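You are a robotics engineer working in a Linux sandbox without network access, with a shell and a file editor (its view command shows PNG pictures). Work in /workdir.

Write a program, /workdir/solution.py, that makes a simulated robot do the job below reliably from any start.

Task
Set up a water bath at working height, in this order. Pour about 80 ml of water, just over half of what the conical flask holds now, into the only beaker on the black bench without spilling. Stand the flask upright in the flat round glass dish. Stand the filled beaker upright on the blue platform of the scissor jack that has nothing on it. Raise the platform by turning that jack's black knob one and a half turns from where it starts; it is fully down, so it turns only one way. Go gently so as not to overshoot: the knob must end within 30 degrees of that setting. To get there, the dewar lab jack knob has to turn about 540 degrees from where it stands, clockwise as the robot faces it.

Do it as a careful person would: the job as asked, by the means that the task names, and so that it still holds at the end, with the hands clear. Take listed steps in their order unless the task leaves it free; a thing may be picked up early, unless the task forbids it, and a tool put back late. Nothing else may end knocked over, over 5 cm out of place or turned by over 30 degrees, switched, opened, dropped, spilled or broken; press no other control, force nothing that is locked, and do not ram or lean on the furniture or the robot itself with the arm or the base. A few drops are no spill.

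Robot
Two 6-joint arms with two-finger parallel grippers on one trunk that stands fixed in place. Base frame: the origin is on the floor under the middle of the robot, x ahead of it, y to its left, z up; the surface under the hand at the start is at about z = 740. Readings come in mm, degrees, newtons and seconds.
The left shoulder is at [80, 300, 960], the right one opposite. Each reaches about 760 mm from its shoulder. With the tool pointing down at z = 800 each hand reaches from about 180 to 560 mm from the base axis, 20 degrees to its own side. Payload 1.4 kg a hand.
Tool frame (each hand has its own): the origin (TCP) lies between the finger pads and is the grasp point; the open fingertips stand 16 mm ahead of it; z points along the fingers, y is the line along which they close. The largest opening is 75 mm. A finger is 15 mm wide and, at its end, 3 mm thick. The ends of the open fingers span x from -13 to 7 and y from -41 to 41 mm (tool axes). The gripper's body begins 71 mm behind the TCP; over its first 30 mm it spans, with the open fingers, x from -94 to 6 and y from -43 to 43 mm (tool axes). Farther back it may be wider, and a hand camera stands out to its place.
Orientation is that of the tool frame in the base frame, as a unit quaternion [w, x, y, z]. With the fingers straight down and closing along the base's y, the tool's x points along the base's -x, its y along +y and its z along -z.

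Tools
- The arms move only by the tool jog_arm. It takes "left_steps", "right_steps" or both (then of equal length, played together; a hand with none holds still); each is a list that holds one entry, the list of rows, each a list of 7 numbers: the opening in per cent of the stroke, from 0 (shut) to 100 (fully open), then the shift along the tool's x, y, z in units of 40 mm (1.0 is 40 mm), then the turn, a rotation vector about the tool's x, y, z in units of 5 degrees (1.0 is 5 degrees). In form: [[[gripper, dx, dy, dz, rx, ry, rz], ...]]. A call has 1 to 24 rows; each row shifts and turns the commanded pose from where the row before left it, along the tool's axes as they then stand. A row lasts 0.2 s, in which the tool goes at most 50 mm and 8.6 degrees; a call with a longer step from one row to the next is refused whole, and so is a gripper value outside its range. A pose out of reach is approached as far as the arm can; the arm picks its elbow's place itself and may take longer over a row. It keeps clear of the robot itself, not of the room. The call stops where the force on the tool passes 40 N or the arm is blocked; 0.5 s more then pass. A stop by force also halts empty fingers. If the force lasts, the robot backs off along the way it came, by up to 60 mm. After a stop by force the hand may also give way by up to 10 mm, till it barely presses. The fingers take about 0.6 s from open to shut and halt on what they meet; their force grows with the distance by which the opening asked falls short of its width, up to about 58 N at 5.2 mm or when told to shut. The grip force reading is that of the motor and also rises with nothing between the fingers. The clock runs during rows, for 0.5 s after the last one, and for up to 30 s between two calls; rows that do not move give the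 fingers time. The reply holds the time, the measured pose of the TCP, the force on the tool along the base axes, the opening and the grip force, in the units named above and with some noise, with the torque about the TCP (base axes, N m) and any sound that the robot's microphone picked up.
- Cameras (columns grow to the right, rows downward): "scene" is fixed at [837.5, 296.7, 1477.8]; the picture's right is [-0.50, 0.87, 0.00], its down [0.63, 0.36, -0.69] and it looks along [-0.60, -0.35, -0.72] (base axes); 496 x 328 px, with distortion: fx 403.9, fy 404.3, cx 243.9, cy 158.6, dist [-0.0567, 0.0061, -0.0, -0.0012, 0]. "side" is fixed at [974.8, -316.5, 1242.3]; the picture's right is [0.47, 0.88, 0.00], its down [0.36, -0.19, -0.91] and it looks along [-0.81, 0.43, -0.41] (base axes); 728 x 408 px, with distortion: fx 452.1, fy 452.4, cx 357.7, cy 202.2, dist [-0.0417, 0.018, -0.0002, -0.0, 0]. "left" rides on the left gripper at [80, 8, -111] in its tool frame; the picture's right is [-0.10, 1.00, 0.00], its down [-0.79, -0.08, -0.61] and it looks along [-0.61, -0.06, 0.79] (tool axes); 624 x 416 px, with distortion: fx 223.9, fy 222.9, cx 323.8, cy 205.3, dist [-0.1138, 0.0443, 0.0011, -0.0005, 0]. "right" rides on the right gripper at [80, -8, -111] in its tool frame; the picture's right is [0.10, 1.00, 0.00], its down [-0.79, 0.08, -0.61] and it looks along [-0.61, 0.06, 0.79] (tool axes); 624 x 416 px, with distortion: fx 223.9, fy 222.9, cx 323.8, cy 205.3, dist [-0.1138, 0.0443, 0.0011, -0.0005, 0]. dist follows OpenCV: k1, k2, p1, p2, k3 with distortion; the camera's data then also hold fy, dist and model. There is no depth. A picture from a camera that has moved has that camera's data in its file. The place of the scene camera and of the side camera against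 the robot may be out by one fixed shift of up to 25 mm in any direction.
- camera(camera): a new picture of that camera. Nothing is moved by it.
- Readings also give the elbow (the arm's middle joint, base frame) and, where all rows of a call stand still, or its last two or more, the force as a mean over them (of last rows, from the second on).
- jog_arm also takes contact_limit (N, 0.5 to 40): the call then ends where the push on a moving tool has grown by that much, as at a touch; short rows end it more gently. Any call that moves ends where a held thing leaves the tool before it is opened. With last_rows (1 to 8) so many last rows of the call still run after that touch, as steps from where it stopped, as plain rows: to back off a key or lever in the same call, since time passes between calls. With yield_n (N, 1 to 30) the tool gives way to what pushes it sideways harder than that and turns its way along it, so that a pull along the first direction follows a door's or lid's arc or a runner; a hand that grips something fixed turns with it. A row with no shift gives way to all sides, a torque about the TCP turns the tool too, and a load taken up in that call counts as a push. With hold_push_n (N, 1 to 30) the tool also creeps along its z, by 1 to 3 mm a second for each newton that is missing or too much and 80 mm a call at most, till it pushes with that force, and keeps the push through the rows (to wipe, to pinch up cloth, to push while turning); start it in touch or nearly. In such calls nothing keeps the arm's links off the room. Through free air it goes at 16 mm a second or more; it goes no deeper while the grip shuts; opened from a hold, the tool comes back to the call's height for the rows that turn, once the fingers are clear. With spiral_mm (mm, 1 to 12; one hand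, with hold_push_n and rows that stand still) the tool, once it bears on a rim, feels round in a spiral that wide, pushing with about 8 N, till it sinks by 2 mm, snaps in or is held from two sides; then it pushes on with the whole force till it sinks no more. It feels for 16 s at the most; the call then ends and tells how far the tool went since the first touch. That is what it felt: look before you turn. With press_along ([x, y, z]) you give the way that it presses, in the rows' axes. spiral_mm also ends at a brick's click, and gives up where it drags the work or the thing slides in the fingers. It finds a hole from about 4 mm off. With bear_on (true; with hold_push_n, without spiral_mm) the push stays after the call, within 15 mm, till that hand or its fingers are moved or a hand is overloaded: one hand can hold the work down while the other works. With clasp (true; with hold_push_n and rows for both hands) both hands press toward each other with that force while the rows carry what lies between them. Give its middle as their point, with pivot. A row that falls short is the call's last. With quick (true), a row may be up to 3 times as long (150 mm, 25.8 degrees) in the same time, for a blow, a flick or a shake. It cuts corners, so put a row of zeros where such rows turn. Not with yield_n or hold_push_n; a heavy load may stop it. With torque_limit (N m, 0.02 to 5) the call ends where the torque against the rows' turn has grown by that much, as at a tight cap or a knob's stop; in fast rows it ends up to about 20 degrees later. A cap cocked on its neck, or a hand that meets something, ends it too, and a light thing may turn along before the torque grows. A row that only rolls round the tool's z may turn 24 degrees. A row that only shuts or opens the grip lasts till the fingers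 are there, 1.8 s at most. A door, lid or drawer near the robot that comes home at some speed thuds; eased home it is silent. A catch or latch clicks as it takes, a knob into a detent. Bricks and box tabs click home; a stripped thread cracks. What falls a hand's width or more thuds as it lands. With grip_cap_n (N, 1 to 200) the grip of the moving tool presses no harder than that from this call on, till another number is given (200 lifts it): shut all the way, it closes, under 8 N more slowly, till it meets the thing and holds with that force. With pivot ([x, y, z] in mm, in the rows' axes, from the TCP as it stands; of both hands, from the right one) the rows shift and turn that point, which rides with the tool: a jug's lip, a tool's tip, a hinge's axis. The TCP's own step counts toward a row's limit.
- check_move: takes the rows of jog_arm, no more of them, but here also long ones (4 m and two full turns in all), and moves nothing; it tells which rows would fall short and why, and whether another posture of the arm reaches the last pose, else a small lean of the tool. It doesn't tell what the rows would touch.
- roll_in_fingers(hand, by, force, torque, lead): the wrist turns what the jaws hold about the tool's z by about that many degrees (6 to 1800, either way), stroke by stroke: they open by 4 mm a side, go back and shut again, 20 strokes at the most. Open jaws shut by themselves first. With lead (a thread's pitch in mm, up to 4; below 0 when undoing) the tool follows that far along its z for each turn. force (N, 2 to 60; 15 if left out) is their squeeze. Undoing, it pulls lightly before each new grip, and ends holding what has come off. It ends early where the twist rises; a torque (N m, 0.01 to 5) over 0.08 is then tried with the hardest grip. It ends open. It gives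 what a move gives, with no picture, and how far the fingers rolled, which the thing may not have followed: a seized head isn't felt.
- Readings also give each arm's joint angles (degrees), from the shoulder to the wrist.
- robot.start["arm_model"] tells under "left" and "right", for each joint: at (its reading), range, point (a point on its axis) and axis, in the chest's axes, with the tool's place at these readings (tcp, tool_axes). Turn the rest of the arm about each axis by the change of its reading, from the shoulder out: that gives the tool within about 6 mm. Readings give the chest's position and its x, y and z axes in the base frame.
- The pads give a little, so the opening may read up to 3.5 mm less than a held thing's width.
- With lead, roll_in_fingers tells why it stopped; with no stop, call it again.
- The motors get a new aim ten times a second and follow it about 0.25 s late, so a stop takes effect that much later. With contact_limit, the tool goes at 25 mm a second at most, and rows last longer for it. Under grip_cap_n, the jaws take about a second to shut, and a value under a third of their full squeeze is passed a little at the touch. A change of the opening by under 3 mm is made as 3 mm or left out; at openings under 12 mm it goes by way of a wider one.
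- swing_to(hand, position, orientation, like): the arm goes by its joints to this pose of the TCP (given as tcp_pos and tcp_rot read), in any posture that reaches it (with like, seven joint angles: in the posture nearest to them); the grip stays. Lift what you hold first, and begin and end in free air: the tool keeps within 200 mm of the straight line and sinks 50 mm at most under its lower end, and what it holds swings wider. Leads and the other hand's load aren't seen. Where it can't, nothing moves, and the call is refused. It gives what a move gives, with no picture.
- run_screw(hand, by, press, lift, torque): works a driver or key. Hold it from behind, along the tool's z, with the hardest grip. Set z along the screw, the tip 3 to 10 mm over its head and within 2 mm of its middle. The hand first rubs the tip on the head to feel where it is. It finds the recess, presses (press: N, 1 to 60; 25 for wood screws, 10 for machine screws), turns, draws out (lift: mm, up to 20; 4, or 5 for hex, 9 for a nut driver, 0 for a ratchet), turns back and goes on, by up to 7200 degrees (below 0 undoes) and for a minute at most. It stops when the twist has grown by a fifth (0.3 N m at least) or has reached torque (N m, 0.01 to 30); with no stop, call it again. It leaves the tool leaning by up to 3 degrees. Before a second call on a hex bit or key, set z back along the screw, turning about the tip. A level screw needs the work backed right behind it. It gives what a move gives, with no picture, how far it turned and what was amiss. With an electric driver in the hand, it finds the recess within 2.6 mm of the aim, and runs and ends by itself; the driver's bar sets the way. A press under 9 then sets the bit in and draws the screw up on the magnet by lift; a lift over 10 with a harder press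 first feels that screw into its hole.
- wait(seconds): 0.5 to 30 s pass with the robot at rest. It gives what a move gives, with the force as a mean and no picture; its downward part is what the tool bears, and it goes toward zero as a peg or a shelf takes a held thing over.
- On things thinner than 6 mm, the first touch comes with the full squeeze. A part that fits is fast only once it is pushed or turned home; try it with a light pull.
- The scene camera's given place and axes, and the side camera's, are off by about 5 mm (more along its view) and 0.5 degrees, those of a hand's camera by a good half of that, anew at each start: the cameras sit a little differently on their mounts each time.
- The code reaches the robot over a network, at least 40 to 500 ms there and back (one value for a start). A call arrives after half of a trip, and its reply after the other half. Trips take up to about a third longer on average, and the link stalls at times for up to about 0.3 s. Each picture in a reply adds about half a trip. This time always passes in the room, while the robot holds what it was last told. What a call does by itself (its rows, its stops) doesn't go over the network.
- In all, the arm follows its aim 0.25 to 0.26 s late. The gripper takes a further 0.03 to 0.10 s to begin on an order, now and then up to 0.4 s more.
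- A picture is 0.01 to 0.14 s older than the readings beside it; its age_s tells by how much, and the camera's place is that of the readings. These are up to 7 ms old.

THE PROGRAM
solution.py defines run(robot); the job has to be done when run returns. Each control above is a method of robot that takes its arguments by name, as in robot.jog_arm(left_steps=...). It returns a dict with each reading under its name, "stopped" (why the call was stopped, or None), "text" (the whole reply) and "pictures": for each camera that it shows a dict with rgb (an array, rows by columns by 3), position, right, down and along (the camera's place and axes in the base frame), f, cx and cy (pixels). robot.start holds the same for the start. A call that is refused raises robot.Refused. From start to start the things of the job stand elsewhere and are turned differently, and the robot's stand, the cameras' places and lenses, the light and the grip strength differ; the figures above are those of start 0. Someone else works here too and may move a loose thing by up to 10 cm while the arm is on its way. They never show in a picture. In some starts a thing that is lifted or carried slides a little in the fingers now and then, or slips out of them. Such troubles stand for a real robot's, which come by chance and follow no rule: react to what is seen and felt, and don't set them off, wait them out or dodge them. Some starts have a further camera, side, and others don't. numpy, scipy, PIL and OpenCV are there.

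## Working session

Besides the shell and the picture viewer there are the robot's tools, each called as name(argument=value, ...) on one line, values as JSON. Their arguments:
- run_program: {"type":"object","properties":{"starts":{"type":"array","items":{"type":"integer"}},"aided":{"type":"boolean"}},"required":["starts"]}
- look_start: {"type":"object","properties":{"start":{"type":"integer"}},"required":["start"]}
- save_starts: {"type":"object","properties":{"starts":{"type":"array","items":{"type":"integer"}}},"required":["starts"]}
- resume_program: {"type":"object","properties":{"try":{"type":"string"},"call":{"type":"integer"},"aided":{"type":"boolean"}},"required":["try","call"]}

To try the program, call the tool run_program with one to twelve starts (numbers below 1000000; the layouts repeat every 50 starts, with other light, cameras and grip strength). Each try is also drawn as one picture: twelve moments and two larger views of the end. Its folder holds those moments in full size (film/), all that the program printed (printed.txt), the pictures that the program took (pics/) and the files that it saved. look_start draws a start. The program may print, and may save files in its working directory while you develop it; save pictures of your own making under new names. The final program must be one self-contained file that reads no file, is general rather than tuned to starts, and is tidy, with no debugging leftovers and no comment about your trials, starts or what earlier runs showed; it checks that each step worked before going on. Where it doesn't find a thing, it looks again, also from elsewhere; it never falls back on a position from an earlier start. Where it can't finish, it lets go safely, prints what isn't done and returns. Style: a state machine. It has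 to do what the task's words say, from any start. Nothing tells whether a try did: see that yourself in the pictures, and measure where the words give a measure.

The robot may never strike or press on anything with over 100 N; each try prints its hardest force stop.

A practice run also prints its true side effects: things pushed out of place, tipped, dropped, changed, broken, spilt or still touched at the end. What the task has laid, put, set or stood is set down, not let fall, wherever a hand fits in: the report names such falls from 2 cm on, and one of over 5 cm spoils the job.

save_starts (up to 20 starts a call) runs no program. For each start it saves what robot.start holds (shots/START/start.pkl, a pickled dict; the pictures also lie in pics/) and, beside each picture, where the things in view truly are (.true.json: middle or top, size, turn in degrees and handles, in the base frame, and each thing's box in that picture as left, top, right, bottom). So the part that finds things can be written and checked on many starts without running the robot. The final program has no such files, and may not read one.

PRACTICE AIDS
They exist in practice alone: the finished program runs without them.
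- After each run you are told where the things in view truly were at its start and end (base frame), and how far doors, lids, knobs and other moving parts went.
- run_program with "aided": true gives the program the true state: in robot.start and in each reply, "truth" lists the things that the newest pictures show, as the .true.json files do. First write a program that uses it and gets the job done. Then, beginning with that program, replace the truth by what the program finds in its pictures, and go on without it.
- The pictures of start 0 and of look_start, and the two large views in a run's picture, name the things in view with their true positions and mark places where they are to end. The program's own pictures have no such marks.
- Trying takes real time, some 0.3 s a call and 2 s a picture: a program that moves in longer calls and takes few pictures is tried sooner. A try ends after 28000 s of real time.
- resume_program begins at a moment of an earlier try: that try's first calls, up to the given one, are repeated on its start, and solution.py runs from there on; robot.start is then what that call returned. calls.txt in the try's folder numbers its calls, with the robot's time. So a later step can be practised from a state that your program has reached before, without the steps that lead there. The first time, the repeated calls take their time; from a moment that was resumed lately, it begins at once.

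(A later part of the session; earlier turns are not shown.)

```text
truly, at the start (base frame, mm): conical flask middle [532.0, -190.0, 812.0], turned 105.0 degrees; lab beaker middle [320.0, 89.0, 787.0], turned -143.0 degrees; petri dish middle [292.0, -269.0, 747.0], turned -118.0 degrees; dewar lab jack top top [480.0, 0.0, 796.0], turned -90.0 degrees; dewar lab jack knob middle [383.0, 0.0, 768.0], turned to -0.0 degrees (shut 0.0, open 5040.0); lid middle [540.0, 360.0, 829.0], turned -90.0 degrees; silica sand jar middle [540.0, 360.0, 786.0], turned -90.0 degrees; soapy water tray middle [528.0, -400.0, 761.0], turned -90.0 degrees; silica gel jar middle [540.0, 440.0, 786.0], turned -90.0 degrees; wiping cloth middle [357.0, 478.0, 741.0], its own corners [[234.0, 604.0, 741.0], [230.0, 365.0, 741.0], [471.0, 358.0, 741.0], [476.0, 597.0, 741.0]], 100% lying open; front organiser lid middle [647.0, 277.0, 896.0], turned to -0.0 degrees (shut 0.0, open 100.0); second organiser lid middle [704.0, 277.0, 896.0], turned to -0.0 degrees (shut 0.0, open 100.0); ultrasonic cleaner start key middle [704.0, -293.0, 815.0], slid to -0.0 (shut 0.0, open 2.0); lab thermometer middle [260.0, -550.0, 745.0], turned -90.0 degrees; dewar lab jack thrust collar middle [390.0, 0.0, 768.0], slid to -0.0 (shut -2.0, open 70.0); foam pad middle [712.0, -384.0, 882.0]
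truly, at the end (base frame, mm): conical flask middle [292.0, -269.0, 824.0], turned 69.0 degrees; lab beaker middle [478.0, -3.0, 857.0], turned -107.0 degrees; petri dish middle [292.0, -269.0, 747.0], turned -121.0 degrees; dewar lab jack top top [479.0, 0.0, 809.0], turned -90.0 degrees; dewar lab jack knob middle [383.0, 0.0, 775.0], turned to 538.4 degrees (shut 0.0, open 5040.0); lid middle [540.0, 360.0, 829.0], turned -90.0 degrees; front organiser lid middle [647.0, 277.0, 896.0], turned to -0.0 degrees (shut 0.0, open 100.0); slit foam collar middle [715.0, -386.0, 907.0]; soapy water tray middle [528.0, -400.0, 761.0], turned -90.0 degrees; second organiser lid middle [704.0, 277.0, 896.0], turned to -0.0 degrees (shut 0.0, open 100.0); foam pad middle [712.0, -384.0, 882.0]; ultrasonic cleaner lid middle [712.0, -396.0, 867.0], turned to -0.0 degrees (shut 0.0, open 100.0); wiping cloth middle [357.0, 478.0, 741.0], its own corners [[234.0, 604.0, 741.0], [230.0, 365.0, 741.0], [471.0, 358.0, 741.0], [476.0, 597.0, 741.0]], 100% lying open; ultrasonic cleaner start key middle [704.0, -293.0, 815.0], slid to -0.0 (shut 0.0, open 2.0); third organiser lid middle [761.0, 277.0, 896.0], turned to -0.0 degrees (shut 0.0, open 100.0); lab thermometer middle [260.0, -550.0, 745.0], turned -90.0 degrees
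truly, parts that move: dewar lab jack knob turns from 0 (shut) to 5040 (open) degrees: -0 at the start, -0 to 538.4 on the way, 538.4 at the end; front organiser lid turns from 0 (shut) to 100 (open) degrees: -0 at the start, -0 to -0 on the way, -0 at the end; second organiser lid turns from 0 (shut) to 100 (open) degrees: -0 at the start, -0 to -0 on the way, -0 at the end; ultrasonic cleaner start key slides from 0 (shut) to 2 (open) mm: -0 at the start, -0 to -0 on the way, -0 at the end; dewar lab jack thrust collar slides from -2 (shut) to 70 (open) mm: -0 at the start, -0 to 6.8 on the way, 6.8 at the end; ultrasonic cleaner lid turns from 0 (shut) to 100 (open) degrees: -0 at the start, -0 to -0 on the way, -0 at the end; dewar lab jack platform slides from 0 (shut) to 126 (open) mm: -0 at the start, -0 to 13.5 on the way, 13.5 at the end; dewar lab jack lower inner arm turns from -2 (shut) to 62 (open) degrees: -0 at the start, -0 to 2.4 on the way, 2.4 at the end

start 255: the program ran to its end; ended at 910 s after 527 calls; force stops 0; side effects: none; picture: runs/079_start255/film.png
truly, at the start (base frame, mm): conical flask middle [480.0, -227.0, 812.0], turned -93.0 degrees; lab beaker middle [373.0, 280.0, 787.0], turned -162.0 degrees; petri dish middle [272.0, -323.0, 747.0], turned 167.0 degrees; dewar lab jack top top [480.0, 0.0, 796.0], turned -90.0 degrees; dewar lab jack knob middle [383.0, 0.0, 768.0], turned to -0.0 degrees (shut 0.0, open 5040.0); lid middle [540.0, 360.0, 829.0], turned -90.0 degrees; silica sand jar middle [540.0, 360.0, 786.0], turned -90.0 degrees; lid middle [540.0, 440.0, 829.0], turned -90.0 degrees; soapy water tray middle [528.0, -400.0, 761.0], turned -90.0 degrees; silica gel jar middle [540.0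, 440.0, 786.0], turned -90.0 degrees; wiping cloth middle [357.0, 478.0, 741.0], its own corners [[234.0, 604.0, 741.0], [230.0, 365.0, 741.0], [471.0, 358.0, 741.0], [476.0, 597.0, 741.0]], 100% lying open; front organiser lid middle [647.0, 277.0, 896.0], turned to -0.0 degrees (shut 0.0, open 100.0); second organiser lid middle [704.0, 277.0, 896.0], turned to -0.0 degrees (shut 0.0, open 100.0); ultrasonic cleaner start key middle [704.0, -293.0, 815.0], slid to -0.0 (shut 0.0, open 2.0); lab thermometer middle [260.0, -550.0, 745.0], turned -90.0 degrees; dewar lab jack thrust collar middle [390.0, 0.0, 768.0], slid to -0.0 (shut -2.0, open 70.0)
truly, at the end (base frame, mm): conical flask middle [268.0, -325.0, 824.0], turned -161.0 degrees; lab beaker middle [482.0, 0.0, 857.0], turned -154.0 degrees; petri dish middle [268.0, -325.0, 747.0], turned 165.0 degrees; dewar lab jack top top [480.0, 0.0, 809.0], turned -90.0 degrees; dewar lab jack knob middle [384.0, 0.0, 775.0], turned to 539.6 degrees (shut 0.0, open 5040.0); lid middle [540.0, 360.0, 829.0], turned -90.0 degrees; lid middle [540.0, 440.0, 829.0], turned -90.0 degrees; front organiser lid middle [647.0, 277.0, 896.0], turned to -0.0 degrees (shut 0.0, open 100.0); silica sand jar middle [540.0, 360.0, 786.0], turned -90.0 degrees; silica gel jar middle [540.0, 440.0, 786.0], turned -90.0 degrees; soapy water tray middle [528.0, -400.0, 761.0], turned -90.0 degrees; slit foam collar middle [715.0, -386.0, 907.0]; second organiser lid middle [704.0, 277.0, 896.0], turned to -0.0 degrees (shut 0.0, open 100.0); foam pad middle [712.0, -384.0, 882.0]; ultrasonic cleaner lid middle [712.0, -396.0, 867.0], turned to -0.0 degrees (shut 0.0, open 100.0); wiping cloth middle [357.0, 478.0, 741.0], its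 own corners [[234.0, 604.0, 741.0], [230.0, 365.0, 741.0], [471.0, 358.0, 741.0], [476.0, 597.0, 741.0]], 100% lying open
truly, parts that move: dewar lab jack knob turns from 0 (shut) to 5040 (open) degrees: -0 at the start, -0 to 539.6 on the way, 539.6 at the end; front organiser lid turns from 0 (shut) to 100 (open) degrees: -0 at the start, -0 to -0 on the way, -0 at the end; second organiser lid turns from 0 (shut) to 100 (open) degrees: -0 at the start, -0 to -0 on the way, -0 at the end; ultrasonic cleaner start key slides from 0 (shut) to 2 (open) mm: -0 at the start, -0 to -0 on the way, -0 at the end; dewar lab jack thrust collar slides from -2 (shut) to 70 (open) mm: -0 at the start, -0 to 6.8 on the way, 6.8 at the end; dewar lab jack platform slides from 0 (shut) to 126 (open) mm: -0 at the start, -0 to 13.5 on the way, 13.5 at the end; dewar lab jack lower inner arm turns from -2 (shut) to 62 (open) degrees: -0 at the start, -0 to 2.4 on the way, 2.4 at the end; dewar lab jack upper outer arm turns from -2 (shut) to 62 (open) degrees: -0 at the start, -0 to 4.8 on the way, 4.8 at the end

start 256: the program ran to its end; ended at 714 s after 468 calls; force stops 0; side effects: none; picture: runs/079_start256/film.png
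truly, at the start (base frame, mm): conical flask middle [565.0, -274.0, 812.0], turned 3.0 degrees; lab beaker middle [395.0, 240.0, 787.0], turned 136.0 degrees; petri dish middle [347.0, -179.0, 747.0], turned 107.0 degrees; dewar lab jack top top [530.0, 0.0, 796.0], turned -90.0 degrees; dewar lab jack knob middle [433.0, 0.0, 768.0], turned to -0.0 degrees (shut 0.0, open 5040.0); lid middle [590.0, 360.0, 829.0], turned -90.0 degrees; silica sand jar middle [590.0, 360.0, 786.0], turned -90.0 degrees; wiping cloth middle [407.0, 478.0, 741.0], its own corners [[284.0, 604.0, 741.0], [280.0, 365.0, 741.0], [521.0, 358.0, 741.0], [526.0, 597.0, 741.0]], 100% lying open; soapy water tray middle [578.0, -400.0, 761.0], turned -90.0 degrees; lid middle [590.0, 440.0, 829.0], turned -90.0 degrees; silica gel jar middle [590.0, 440.0, 786.0], turned -90.0 degrees; front organiser lid middle [697.0, 277.0, 896.0], turned to -0.0 degrees (shut 0.0, open 100.0); lab thermometer middle [310.0, -550.0, 745.0], turned -90.0 degrees; dewar lab jack thrust collar middle [440.0, 0.0, 768.0], slid to -0.0 (shut -2.0, open 70.0); marker pen middle [380.0, -600.0, 749.0], turned -90.0 degrees; dewar lab jack upper inner arm middle [498.0, 0.0, 779.0], turned to -0.0 degrees (shut -2.0, open 62.0)
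truly, at the end (base frame, mm): conical flask middle [347.0, -179.0, 824.0], turned 23.0 degrees; lab beaker middle [532.0, -1.0, 857.0], turned 154.0 degrees; petri dish middle [346.0, -180.0, 747.0], turned 108.0 degrees; dewar lab jack top top [530.0, 0.0, 809.0], turned -90.0 degrees; dewar lab jack knob middle [434.0, 0.0, 775.0], turned to 538.0 degrees (shut 0.0, open 5040.0); lid middle [590.0, 360.0, 829.0], turned -90.0 degrees; lid middle [590.0, 440.0, 829.0], turned -90.0 degrees; front organiser lid middle [697.0, 277.0, 896.0], turned to -0.0 degrees (shut 0.0, open 100.0); silica sand jar middle [590.0, 360.0, 786.0], turned -90.0 degrees; silica gel jar middle [590.0, 440.0, 786.0], turned -90.0 degrees; wiping cloth middle [407.0, 478.0, 741.0], its own corners [[284.0, 604.0, 741.0], [280.0, 365.0, 741.0], [521.0, 358.0, 741.0], [526.0, 597.0, 741.0]], 100% lying open; soapy water tray middle [578.0, -400.0, 761.0], turned -90.0 degrees; slit foam collar middle [765.0, -386.0, 907.0]; second organiser lid middle [754.0, 277.0, 896.0], turned to -0.0 degrees (shut 0.0, open 100.0); foam pad middle [762.0, -384.0, 882.0]; ultrasonic cleaner lid middle [762.0, -396.0, 867.0], turned to -0.0 degrees (shut 0.0, open 100.0)
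truly, parts that move: dewar lab jack knob turns from 0 (shut) to 5040 (open) degrees: -0 at the start, -0 to 538 on the way, 538 at the end; front organiser lid turns from 0 (shut) to 100 (open) degrees: -0 at the start, -0 to -0 on the way, -0 at the end; dewar lab jack thrust collar slides from -2 (shut) to 70 (open) mm: -0 at the start, -0 to 6.8 on the way, 6.8 at the end; dewar lab jack upper inner arm turns from -2 (shut) to 62 (open) degrees: -0 at the start, -0 to 4.8 on the way, 4.8 at the end; second organiser lid turns from 0 (shut) to 100 (open) degrees: -0 at the start, -0 to -0 on the way, -0 at the end; dewar lab jack platform slides from 0 (shut) to 126 (open) mm: -0 at the start, -0 to 13.5 on the way, 13.5 at the end; dewar lab jack lower inner arm turns from -2 (shut) to 62 (open) degrees: -0 at the start, -0 to 2.4 on the way, 2.4 at the end; dewar lab jack upper outer arm turns from -2 (shut) to 62 (open) degrees: -0 at the start, -0 to 4.8 on the way, 4.8 at the end

start 257: the program ran to its end; ended at 737 s after 514 calls; force stops 0; side effects: none; picture: runs/079_start257/film.png
truly, at the start (base frame, mm): conical flask middle [571.0, -291.0, 812.0], turned 110.0 degrees; lab beaker middle [381.0, 254.0, 787.0], turned 154.0 degrees; petri dish middle [397.0, -445.0, 747.0], turned -12.0 degrees; dewar lab jack top top [530.0, -50.0, 796.0], turned -90.0 degrees; dewar lab jack knob middle [433.0, -50.0, 768.0], turned to -0.0 degrees (shut 0.0, open 5040.0); lab thermometer middle [310.0, -600.0, 745.0], turned -90.0 degrees; marker pen middle [380.0, -650.0, 749.0], turned -90.0 degrees; wiping cloth middle [407.0, 428.0, 741.0], its own corners [[284.0, 554.0, 741.0], [280.0, 315.0, 741.0], [521.0, 308.0, 741.0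], [526.0, 547.0, 741.0]], 100% lying open; lid middle [590.0, 310.0, 829.0], turned -90.0 degrees; lid middle [590.0, 390.0, 829.0], turned -90.0 degrees; silica sand jar middle [590.0, 310.0, 786.0], turned -90.0 degrees; silica gel jar middle [590.0, 390.0, 786.0], turned -90.0 degrees; front organiser lid middle [697.0, 227.0, 896.0], turned to -0.0 degrees (shut 0.0, open 100.0); soapy water tray middle [578.0, -450.0, 761.0], turned -90.0 degrees; water jug middle [385.0, -895.0, 845.0], turned -140.0 degrees; second organiser lid middle [754.0, 227.0, 896.0], turned to -0.0 degrees (shut 0.0, open 100.0)
truly, at the end (base frame, mm): conical flask middle [397.0, -447.0, 824.0], turned 85.0 degrees; lab beaker middle [530.0, -52.0, 857.0], turned 164.0 degrees; petri dish middle [398.0, -447.0, 747.0], turned -12.0 degrees; dewar lab jack top top [529.0, -50.0, 809.0], turned -90.0 degrees; dewar lab jack knob middle [433.0, -50.0, 775.0], turned to 539.3 degrees (shut 0.0, open 5040.0); lid middle [590.0, 390.0, 829.0], turned -90.0 degrees; lid middle [590.0, 310.0, 829.0], turned -90.0 degrees; wiping cloth middle [407.0, 428.0, 741.0], its own corners [[284.0, 554.0, 741.0], [280.0, 315.0, 741.0], [521.0, 308.0, 741.0], [526.0, 547.0, 741.0]], 100% lying open; silica gel jar middle [590.0, 390.0, 786.0], turned -90.0 degrees; silica sand jar middle [590.0, 310.0, 786.0], turned -90.0 degrees; front organiser lid middle [697.0, 227.0, 896.0], turned to -0.0 degrees (shut 0.0, open 100.0); soapy water tray middle [578.0, -450.0, 761.0], turned -90.0 degrees; slit foam collar middle [765.0, -436.0, 907.0]; second organiser lid middle [754.0, 227.0, 896.0], turned to -0.0 degrees (shut 0.0, open 100.0); foam pad middle [762.0, -434.0, 882.0]; ultrasonic cleaner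 lid middle [762.0, -446.0, 867.0], turned to -0.0 degrees (shut 0.0, open 100.0)
truly, parts that move: dewar lab jack knob turns from 0 (shut) to 5040 (open) degrees: -0 at the start, -0 to 539.3 on the way, 539.3 at the end; front organiser lid turns from 0 (shut) to 100 (open) degrees: -0 at the start, -0 to -0 on the way, -0 at the end; second organiser lid turns from 0 (shut) to 100 (open) degrees: -0 at the start, -0 to -0 on the way, -0 at the end; dewar lab jack platform slides from 0 (shut) to 126 (open) mm: -0 at the start, -0 to 13.5 on the way, 13.5 at the end; dewar lab jack upper inner arm turns from -2 (shut) to 62 (open) degrees: -0 at the start, -0 to 4.8 on the way, 4.8 at the end; dewar lab jack thrust collar slides from -2 (shut) to 70 (open) mm: -0 at the start, -0 to -0 on the way, -0 at the end; dewar lab jack lower inner arm turns from -2 (shut) to 62 (open) degrees: -0 at the start, -0 to 2.4 on the way, 2.4 at the end; dewar lab jack upper outer arm turns from -2 (shut) to 62 (open) degrees: -0 at the start, -0 to 4.8 on the way, 4.8 at the end

start 258: the program ran to its end; ended at 1389 s after 841 calls; force stops 0; side effects: beaker a tipped; spilled 39 ml or g; spilled 45 ml, which were soaked up; something was spilt; picture: runs/079_start258/film.png
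truly, at the start (base frame, mm): conical flask middle [636.0, -239.0, 812.0], turned 84.0 degrees; lab beaker middle [450.0, 273.0, 787.0], turned -84.0 degrees; petri dish middle [382.0, -312.0, 747.0], turned 124.0 degrees; dewar lab jack top top [580.0, 0.0, 796.0], turned -90.0 degrees; dewar lab jack knob middle [483.0, 0.0, 768.0], turned to -0.0 degrees (shut 0.0, open 5040.0); wiping cloth middle [457.0, 478.0, 741.0], its own corners [[334.0, 604.0, 741.0], [330.0, 365.0, 741.0], [571.0, 358.0, 741.0], [576.0, 597.0, 741.0]], 100% lying open; lid middle [640.0, 360.0, 829.0], turned -90.0 degrees; silica sand jar middle [640.0, 360.0, 786.0], turned -90.0 degrees; soapy water tray middle [628.0, -400.0, 761.0], turned -90.0 degrees; lid middle [640.0, 440.0, 829.0], turned -90.0 degrees; lab thermometer middle [360.0, -550.0, 745.0], turned -90.0 degrees; silica gel jar middle [640.0, 440.0, 786.0], turned -90.0 degrees; marker pen middle [430.0, -600.0, 749.0], turned -90.0 degrees; dewar lab jack thrust collar middle [490.0, 0.0, 768.0], slid to -0.0 (shut -2.0, open 70.0); front organiser lid middle [747.0, 277.0, 896.0], turned to -0.0 degrees (shut 0.0, open 100.0); dewar lab jack lower inner arm middle [536.0, 0.0, 764.0], turned to -0.0 degrees (shut -2.0, open 62.0)
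truly, at the end (base frame, mm): conical flask middle [382.0, -312.0, 824.0], turned 86.0 degrees; lab beaker middle [485.0, 328.0, 774.0], turned -30.0 degrees; petri dish middle [382.0, -311.0, 747.0], turned 124.0 degrees; dewar lab jack top top [580.0, 0.0, 796.0], turned -90.0 degrees; dewar lab jack knob middle [483.0, 0.0, 768.0], turned to -0.0 degrees (shut 0.0, open 5040.0); lid middle [640.0, 360.0, 829.0], turned -90.0 degrees; lid middle [640.0, 440.0, 829.0], turned -90.0 degrees; wiping cloth middle [457.0, 478.0, 741.0], its own corners [[334.0, 604.0, 741.0], [330.0, 365.0, 741.0], [571.0, 358.0, 741.0], [576.0, 597.0, 741.0]], 100% lying open; silica sand jar middle [640.0, 360.0, 786.0], turned -90.0 degrees; silica gel jar middle [640.0, 440.0, 786.0], turned -90.0 degrees; front organiser lid middle [747.0, 277.0, 896.0], turned to -0.0 degrees (shut 0.0, open 100.0); soapy water tray middle [628.0, -400.0, 761.0], turned -90.0 degrees; lab thermometer middle [360.0, -550.0, 745.0], turned -90.0 degrees; marker pen middle [430.0, -600.0, 749.0], turned -90.0 degrees; slit foam collar middle [815.0, -386.0, 907.0]; second organiser lid middle [804.0, 277.0, 896.0], turned to -0.0 degrees (shut 0.0, open 100.0)
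truly, parts that move: dewar lab jack knob turns from 0 (shut) to 5040 (open) degrees: -0 at the start, -0 to -0 on the way, -0 at the end; dewar lab jack thrust collar slides from -2 (shut) to 70 (open) mm: -0 at the start, -0 to -0 on the way, -0 at the end; front organiser lid turns from 0 (shut) to 100 (open) degrees: -0 at the start, -0 to -0 on the way, -0 at the end; dewar lab jack lower inner arm turns from -2 (shut) to 62 (open) degrees: -0 at the start, -0 to -0 on the way, -0 at the end; dewar lab jack upper inner arm turns from -2 (shut) to 62 (open) degrees: -0 at the start, -0 to -0 on the way, -0 at the end; dewar lab jack platform slides from 0 (shut) to 126 (open) mm: -0 at the start, -0 to -0 on the way, -0 at the end; dewar lab jack upper outer arm turns from -2 (shut) to 62 (open) degrees: -0 at the start, -0 to -0 on the way, -0 at the end; dewar lab jack lower outer arm turns from -2 (shut) to 62 (open) degrees: -0 at the start, -0 to -0 on the way, -0 at the end
Trouble: the left arm was stopped: stopped in row 3 (left hand): the held thing left the tool; the commanded pose is now the measured one
Trouble: not found: the beaker
Trouble: not found: the beaker
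Trouble: not found: the beaker
Trouble: not found: the beaker
Trouble: not found: the beaker
Trouble: not found: the beaker
Trouble: not found: the beaker
Trouble: not found: the beaker
Trouble: not found: the beaker
Not done: standing the beaker on the jack
Not done: turning the knob

start 259: the program ran to its end; ended at 780 s after 531 calls; force stops 0; side effects: none; picture: runs/079_start259/film.png
truly, at the start (base frame, mm): conical flask middle [627.0, -212.0, 812.0], turned 88.0 degrees; lab beaker middle [416.0, 193.0, 787.0], turned 73.0 degrees; petri dish middle [522.0, -310.0, 747.0], turned -172.0 degrees; dewar lab jack top top [580.0, 0.0, 796.0], turned -90.0 degrees; dewar lab jack knob middle [483.0, 0.0, 768.0], turned to -0.0 degrees (shut 0.0, open 5040.0); wiping cloth middle [457.0, 478.0, 741.0], its own corners [[334.0, 604.0, 741.0], [330.0, 365.0, 741.0], [571.0, 358.0, 741.0], [576.0, 597.0, 741.0]], 100% lying open; lid middle [640.0, 360.0, 829.0], turned -90.0 degrees; silica sand jar middle [640.0, 360.0, 786.0], turned -90.0 degrees; lid middle [640.0, 440.0, 829.0], turned -90.0 degrees; soapy water tray middle [628.0, -400.0, 761.0], turned -90.0 degrees; lab thermometer middle [360.0, -550.0, 745.0], turned -90.0 degrees; silica gel jar middle [640.0, 440.0, 786.0], turned -90.0 degrees; marker pen middle [430.0, -600.0, 749.0], turned -90.0 degrees; dewar lab jack thrust collar middle [490.0, 0.0, 768.0], slid to -0.0 (shut -2.0, open 70.0); front organiser lid middle [747.0, 277.0, 896.0], turned to -0.0 degrees (shut 0.0, open 100.0); dewar lab jack lower inner arm middle [536.0, 0.0, 764.0], turned to -0.0 degrees (shut -2.0, open 62.0)
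truly, at the end (base frame, mm): conical flask middle [521.0, -312.0, 824.0], turned 74.0 degrees; lab beaker middle [579.0, -4.0, 857.0], turned 95.0 degrees; petri dish middle [521.0, -312.0, 747.0], turned -175.0 degrees; dewar lab jack top top [579.0, 0.0, 809.0], turned -90.0 degrees; dewar lab jack knob middle [483.0, 0.0, 775.0], turned to 539.1 degrees (shut 0.0, open 5040.0); lid middle [640.0, 360.0, 829.0], turned -90.0 degrees; lid middle [640.0, 440.0, 829.0], turned -90.0 degrees; wiping cloth middle [457.0, 478.0, 741.0], its own corners [[334.0, 604.0, 741.0], [330.0, 365.0, 741.0], [571.0, 358.0, 741.0], [576.0, 597.0, 741.0]], 100% lying open; silica sand jar middle [640.0, 360.0, 786.0], turned -90.0 degrees; silica gel jar middle [640.0, 440.0, 786.0], turned -90.0 degrees; front organiser lid middle [747.0, 277.0, 896.0], turned to -0.0 degrees (shut 0.0, open 100.0); soapy water tray middle [628.0, -400.0, 761.0], turned -90.0 degrees; lab thermometer middle [360.0, -550.0, 745.0], turned -90.0 degrees; marker pen middle [430.0, -600.0, 749.0], turned -90.0 degrees; second organiser lid middle [804.0, 277.0, 896.0], turned to -0.0 degrees (shut 0.0, open 100.0); slit foam collar middle [815.0, -386.0, 907.0]
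truly, parts that move: dewar lab jack knob turns from 0 (shut) to 5040 (open) degrees: -0 at the start, -0 to 539.1 on the way, 539.1 at the end; dewar lab jack thrust collar slides from -2 (shut) to 70 (open) mm: -0 at the start, -0 to 6.8 on the way, 6.8 at the end; front organiser lid turns from 0 (shut) to 100 (open) degrees: -0 at the start, -0 to -0 on the way, -0 at the end; dewar lab jack lower inner arm turns from -2 (shut) to 62 (open) degrees: -0 at the start, -0 to 2.4 on the way, 2.4 at the end; dewar lab jack upper inner arm turns from -2 (shut) to 62 (open) degrees: -0 at the start, -0 to 4.8 on the way, 4.8 at the end; dewar lab jack platform slides from 0 (shut) to 126 (open) mm: -0 at the start, -0 to 13.5 on the way, 13.5 at the end; dewar lab jack upper outer arm turns from -2 (shut) to 62 (open) degrees: -0 at the start, -0 to 4.8 on the way, 4.8 at the end; dewar lab jack lower outer arm turns from -2 (shut) to 62 (open) degrees: -0 at the start, -0 to 4.8 on the way, 4.8 at the end
Trouble: the beaker has slid in the fingers
```

```bash
cd /workdir && ls runs/079_start258 | head -20; grep -n "left the tool" -r runs/079_start258/*.txt runs/079_start248/*.txt | cut -c1-300; head -c 1500 runs/079_start258/calls.txt
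```

```text
calls.txt
film
film.png
pics
printed.txt
solution.py
runs/079_start258/printed.txt:1:Trouble: the left arm was stopped: stopped in row 3 (left hand): the held thing left the tool; the commanded pose is now the measured one
runs/079_start248/printed.txt:1:Trouble: the left arm was stopped: stopped in row 3 (left hand): the held thing left the tool; the commanded pose is now the measured one
1 1.0 s jog_arm
2 2.9 s jog_arm
3 3.7 s swing_to
4 4.7 s jog_arm
5 6.6 s jog_arm
6 7.4 s swing_to
7 10.4 s jog_arm
8 11.3 s jog_arm
9 11.4 s camera
10 15.2 s jog_arm
11 16.1 s jog_arm
12 16.2 s camera
13 21.3 s jog_arm
14 22.3 s jog_arm
15 22.4 s camera
16 26.5 s jog_arm
17 29.2 s jog_arm
18 30.2 s jog_arm
19 30.3 s camera
20 33.6 s jog_arm
21 34.5 s jog_arm
22 34.6 s camera
23 39.6 s jog_arm
24 40.6 s jog_arm
25 40.7 s camera
26 43.4 s jog_arm
27 44.4 s jog_arm
28 44.4 s camera
29 46.5 s jog_arm
30 47.5 s jog_arm
31 47.6 s camera
32 49.3 s jog_arm
33 50.3 s jog_arm
34 50.3 s camera
35 52.4 s jog_arm
36 54.4 s jog_arm
37 55.4 s jog_arm
38 55.4 s camera
39 57.6 s jog_arm
40 58.5 s jog_arm
41 58.6 s camera
42 60.3 s jog_arm
43 61.3 s jog_arm
44 61.3 s camera
45 63.5 s jog_arm
46 69.9 s jog_arm
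47 70.8 s jog_arm
48 70.9 s camera
49 72.3 s jog_arm
50 75.0 s jog_arm
51 75.9 s jog_arm
52 76.0 s camera
53 78.1 s jog_arm
54 79.1 s jog_arm
55 79.1 s camera
56 81.0 s jog_arm
57 82.0 s jog_arm
58 83.0 s jog_arm
59 85.1 s jog_arm
60 86.3 s jog_arm
61 87.2 s jog_arm
62 88.8 s jog_arm
63 90.8 s jog_arm
64 91.7 s jog_arm
65 91.8 s camera
66 93.1 s jog_arm
67 93.2 s camera
68 94.2 s jog_arm
69 94.3 s camera
70 95.4 s jog_arm
71 95.4 s camera
72 97.2 s jog_arm
73 98.2 s jog_arm
74 100.2 s jog_arm
75 101.1 s jog_arm
76 102.1 s jog_arm
77 103.1 s jog_arm
78 103.8 s jog_arm
79 105.0 s jog_arm
80 108.2 s jog_arm
81 110.9 s jog_arm
82 111.9 s jog_arm
83 112.0 s camera
84 113.3 s jog_arm
```

View /workdir/runs/079_start258/film.png

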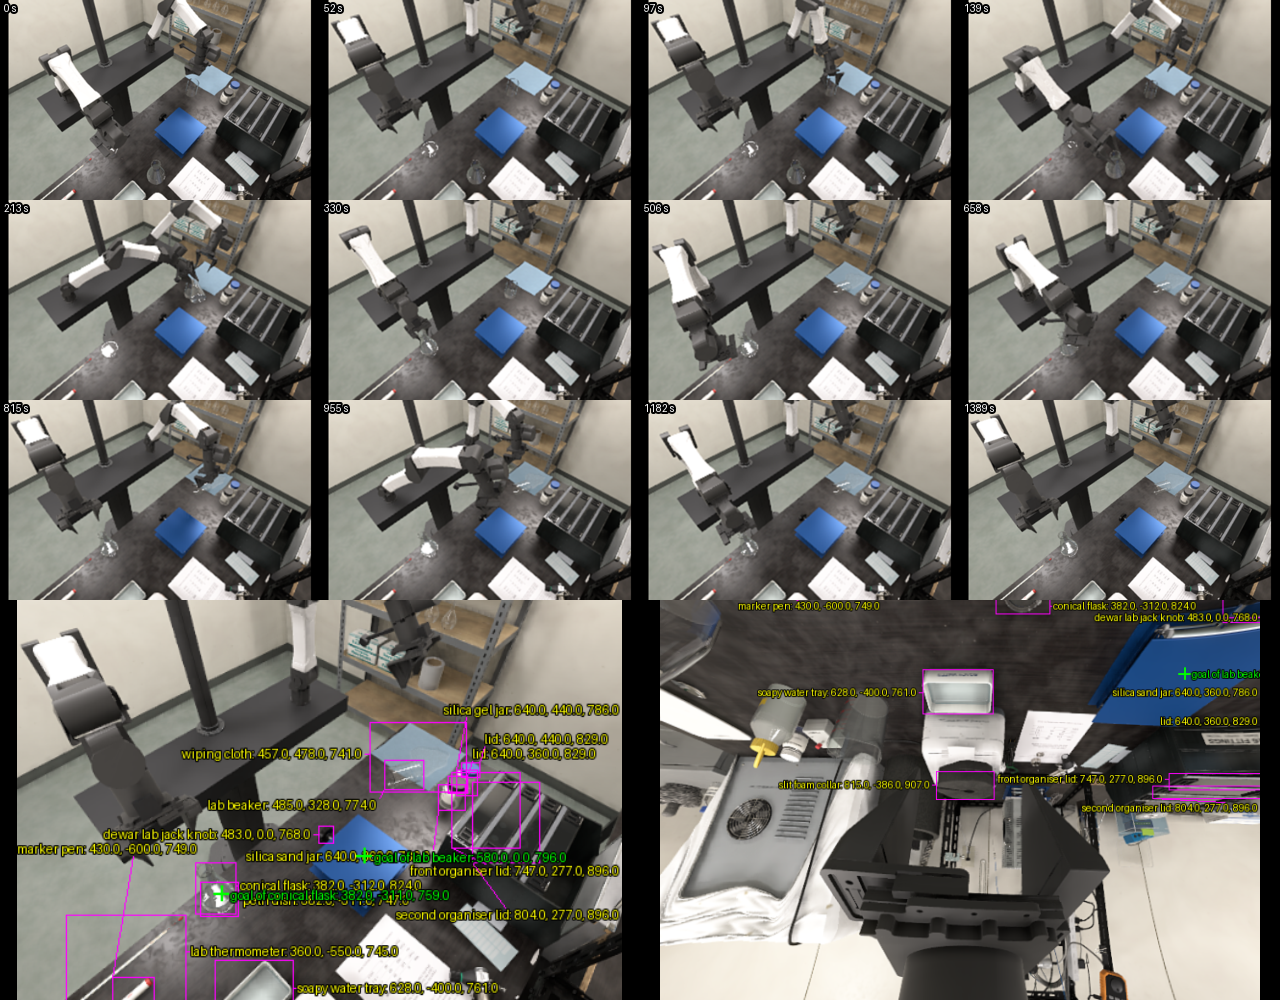

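```bash
cd /workdir && timeout 500 python3 dev/level.py 079; cat dev/pics.py; cat dev/track.py
```

```text
start248 match 1.05 ml 79
start249 match 1.09 ml 78
start250 match 1.11 ml 78
start251 match 1.07 ml 78
start252 match 1.10 ml 86
start253 match 1.12 ml 79
start254 match 1.13 ml 79
start255 match 1.11 ml 84
start256 match 1.09 ml 82
start257 match 1.09 ml 79
start258 match 1.05 ml 81
start259 match 1.09 ml 83
"""pics.py RUNDIR call call ... : contact sheet of the pictures taken at these calls"""
import sys,glob,cv2,numpy as np,json
d=sys.argv[1]
C=[l.split() for l in open(d+'/calls.txt')];C=[(int(c[0]),float(c[1]),c[3]) for c in C if len(c)>3 and c[0].isdigit()]
F=sorted((f for f in glob.glob(d+'/pics/*.png') if '/000_' not in f),key=lambda f:int(f.split('/')[-1].split('_')[0]))
cams=[(n,t) for n,t,k in C if k=='camera'];P={n:(t,f) for (n,t),f in zip(cams,F)}
lo,hi=int(sys.argv[2]),int(sys.argv[3]);T=[]
for n in sorted(P):
    if lo<=n<=hi:
        t,f=P[n];im=cv2.imread(f);im=np.clip(255*(im/200.)**0.75,0,255).astype(np.uint8)
        j=json.load(open(f[:-3]+'json'));print(n,t,f,np.round(j['position'],1),np.round(j['along'],3))
        cv2.putText(im,'%d %.0fs %s'%(n,t,f.split('/')[-1]),(4,410),0,.55,(0,255,255),1);T.append(im)
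T+=[T[0]*0]*(-len(T)%2)
cv2.imwrite('/tmp/pics.png',np.vstack([np.hstack(T[i:i+2]) for i in range(0,len(T),2)]))
exec(open('/workdir/dev/load.py').read())
import pickle
rows=[]
for f in sorted(glob.glob('runs/05[47]_*/log.pkl')+glob.glob('runs/064_*/log.pkl')):
    Q=pickle.load(open(f,'rb'))['q']
    for i,e in enumerate(Q):
        if e['grasp'] is None or e['n']!=3 or i==0: continue
        p=Q[i-1]
        if p['hand']!=e['hand']: continue
        step=np.linalg.norm(e['aim'][0]-p['aim'][0])
        if step<12: continue
        d=e['pose'][0]-e['aim'][0]
        rows.append((f[5:17],i,e['width']>50,np.hypot(*d[:2]),d[2],step,np.linalg.norm(turn_of(e['pose'][1].T@e['aim'][1]))))
for b in(True,False):
    R=[r for r in rows if r[2]==b];h=np.array([r[3] for r in R]);z=np.array([r[4] for r in R]);a=np.array([r[6] for r in R])
    print('beaker' if b else 'flask',len(R),'horiz',np.percentile(h,[50,90,99,100]).round(1),'z',np.percentile(z,[0,1,50,99,100]).round(1),'ang',np.percentile(a,[50,99,100]).round(1))
    print([(r[0],r[1],round(r[3],1)) for r in sorted(R,key=lambda r:-r[3])[:5]])
```

```bash
cd /workdir; awk '$2>335 && $2<420' runs/079_start258/calls.txt | tr '\n' ';' | cut -c1-2500; echo; python3 dev/pics.py runs/079_start258 340 400 | cut -c1-130
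```

```text
261 335.4 s jog_arm;262 336.1 s jog_arm;263 336.9 s jog_arm;264 337.6 s jog_arm;265 338.4 s jog_arm;266 339.2 s jog_arm;267 339.9 s jog_arm;268 340.8 s jog_arm;269 341.6 s jog_arm;270 342.3 s jog_arm;271 343.1 s jog_arm;272 343.9 s jog_arm;273 344.6 s jog_arm;274 345.4 s jog_arm;275 346.1 s jog_arm;276 346.9 s jog_arm;277 347.6 s jog_arm;278 348.8 s jog_arm;279 350.0 s jog_arm;280 353.1 s jog_arm;281 354.5 s jog_arm;282 355.4 s jog_arm;283 355.5 s camera;284 358.1 s jog_arm;285 359.1 s jog_arm;286 359.1 s camera;287 362.2 s jog_arm;288 364.2 s jog_arm;289 365.1 s jog_arm;290 365.2 s camera;291 366.6 s jog_arm;292 369.1 s jog_arm;293 370.0 s jog_arm;294 370.1 s camera;295 372.3 s jog_arm;296 373.3 s jog_arm;297 373.3 s camera;298 375.4 s jog_arm;299 376.3 s jog_arm;300 377.3 s jog_arm;301 379.7 s jog_arm;302 380.6 s jog_arm;303 381.6 s jog_arm;304 382.8 s jog_arm;305 383.7 s jog_arm;306 385.3 s jog_arm;307 387.2 s jog_arm;308 388.2 s jog_arm;309 388.3 s camera;310 389.6 s jog_arm;311 389.6 s camera;312 391.5 s jog_arm;313 392.4 s jog_arm;314 394.0 s jog_arm;315 395.2 s jog_arm;316 397.9 s jog_arm;317 398.7 s swing_to;318 399.7 s jog_arm;319 401.7 s jog_arm;320 405.2 s jog_arm;321 406.2 s jog_arm;322 406.2 s camera;323 408.7 s jog_arm;324 409.7 s jog_arm;325 409.7 s camera;326 412.6 s jog_arm;327 413.5 s jog_arm;328 413.6 s camera;329 415.8 s jog_arm;330 418.2 s jog_arm;331 419.2 s jog_arm;332 419.2 s camera;

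342 432.3 runs/079_start258/pics/385_left.png [ 418.6  244.8 1006.5] [ 0.836 -0.14  -0.531]
345 435.7 runs/079_start258/pics/388_left.png [ 267.5  195.9 1019.4] [ 0.698 -0.388 -0.602]
348 439.6 runs/079_start258/pics/391_left.png [ 313.5  377.  1025. ] [ 0.748  0.204 -0.631]
352 445.1 runs/079_start258/pics/395_right.png [ 416.6 -244.5 1002.7] [ 0.865  0.103 -0.492]
355 448.5 runs/079_start258/pics/398_right.png [ 264.  -188.5 1016.9] [ 0.746  0.357 -0.561]
358 452.5 runs/079_start258/pics/401_right.png [ 314.2 -373.4 1020.6] [ 0.759 -0.262 -0.596]
362 460.7 runs/079_start258/pics/406_left.png [ 371.   337.6 1021. ] [ 0.635 -0.522 -0.569]
365 464.0 runs/079_start258/pics/409_left.png [ 273.2  313.4 1028.6] [ 0.774  0.021 -0.634]
368 467.0 runs/079_start258/pics/412_left.png [ 326.4  178.8 1012.7] [ 0.816  0.211 -0.538]
372 472.4 runs/079_start258/pics/416_right.png [ 367.4 -335.6 1021.4] [ 0.679  0.484 -0.552]
375 475.8 runs/079_start258/pics/419_right.png [ 270.4 -309.1 1029.6] [ 0.799 -0.075 -0.597]
378 478.8 runs/079_start258/pics/423_right.png [ 325.3 -173.  1011.2] [ 0.834 -0.247 -0.494]
382 486.0 runs/079_start258/pics/427_left.png [ 419.9  246.3 1001.6] [ 0.836 -0.139 -0.531]
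385 489.4 runs/079_start258/pics/430_left.png [ 266.9  198.5 1018.3] [ 0.699 -0.39  -0.599]
388 493.4 runs/079_start258/pics/433_left.png [ 315.6  380.1 1021.3] [ 0.75   0.207 -0.628]
392 499.1 runs/079_start258/pics/437_right.png [ 413.7 -243.  1003.6] [ 0.864  0.098 -0.493]
395 502.6 runs/079_start258/pics/440_right.png [ 261.5 -185.9 1019.4] [ 0.747  0.355 -0.562]
398 506.7 runs/079_start258/pics/444_right.png [ 312.1 -377.7 1022.9] [ 0.758 -0.265 -0.596]
```

```bash
cd /workdir && python3 dev/pics.py runs/079_start258 297 325 | cut -c1-130
```

```text
297 373.3 runs/079_start258/pics/337_left.png [299.6 342.3 840.1] [ 0.857 -0.504 -0.108]
309 388.3 runs/079_start258/pics/350_left.png [331.9 326.5 817.8] [ 0.861 -0.504  0.064]
311 389.6 runs/079_start258/pics/352_left.png [330.8 326.3 839. ] [ 0.861 -0.504  0.064]
322 406.2 runs/079_start258/pics/363_right.png [ 404.1  -93.1 1050.6] [ 0.786  0.433 -0.441]
325 409.7 runs/079_start258/pics/367_left.png [ 374.9  341.2 1020.1] [ 0.638 -0.525 -0.564]
```

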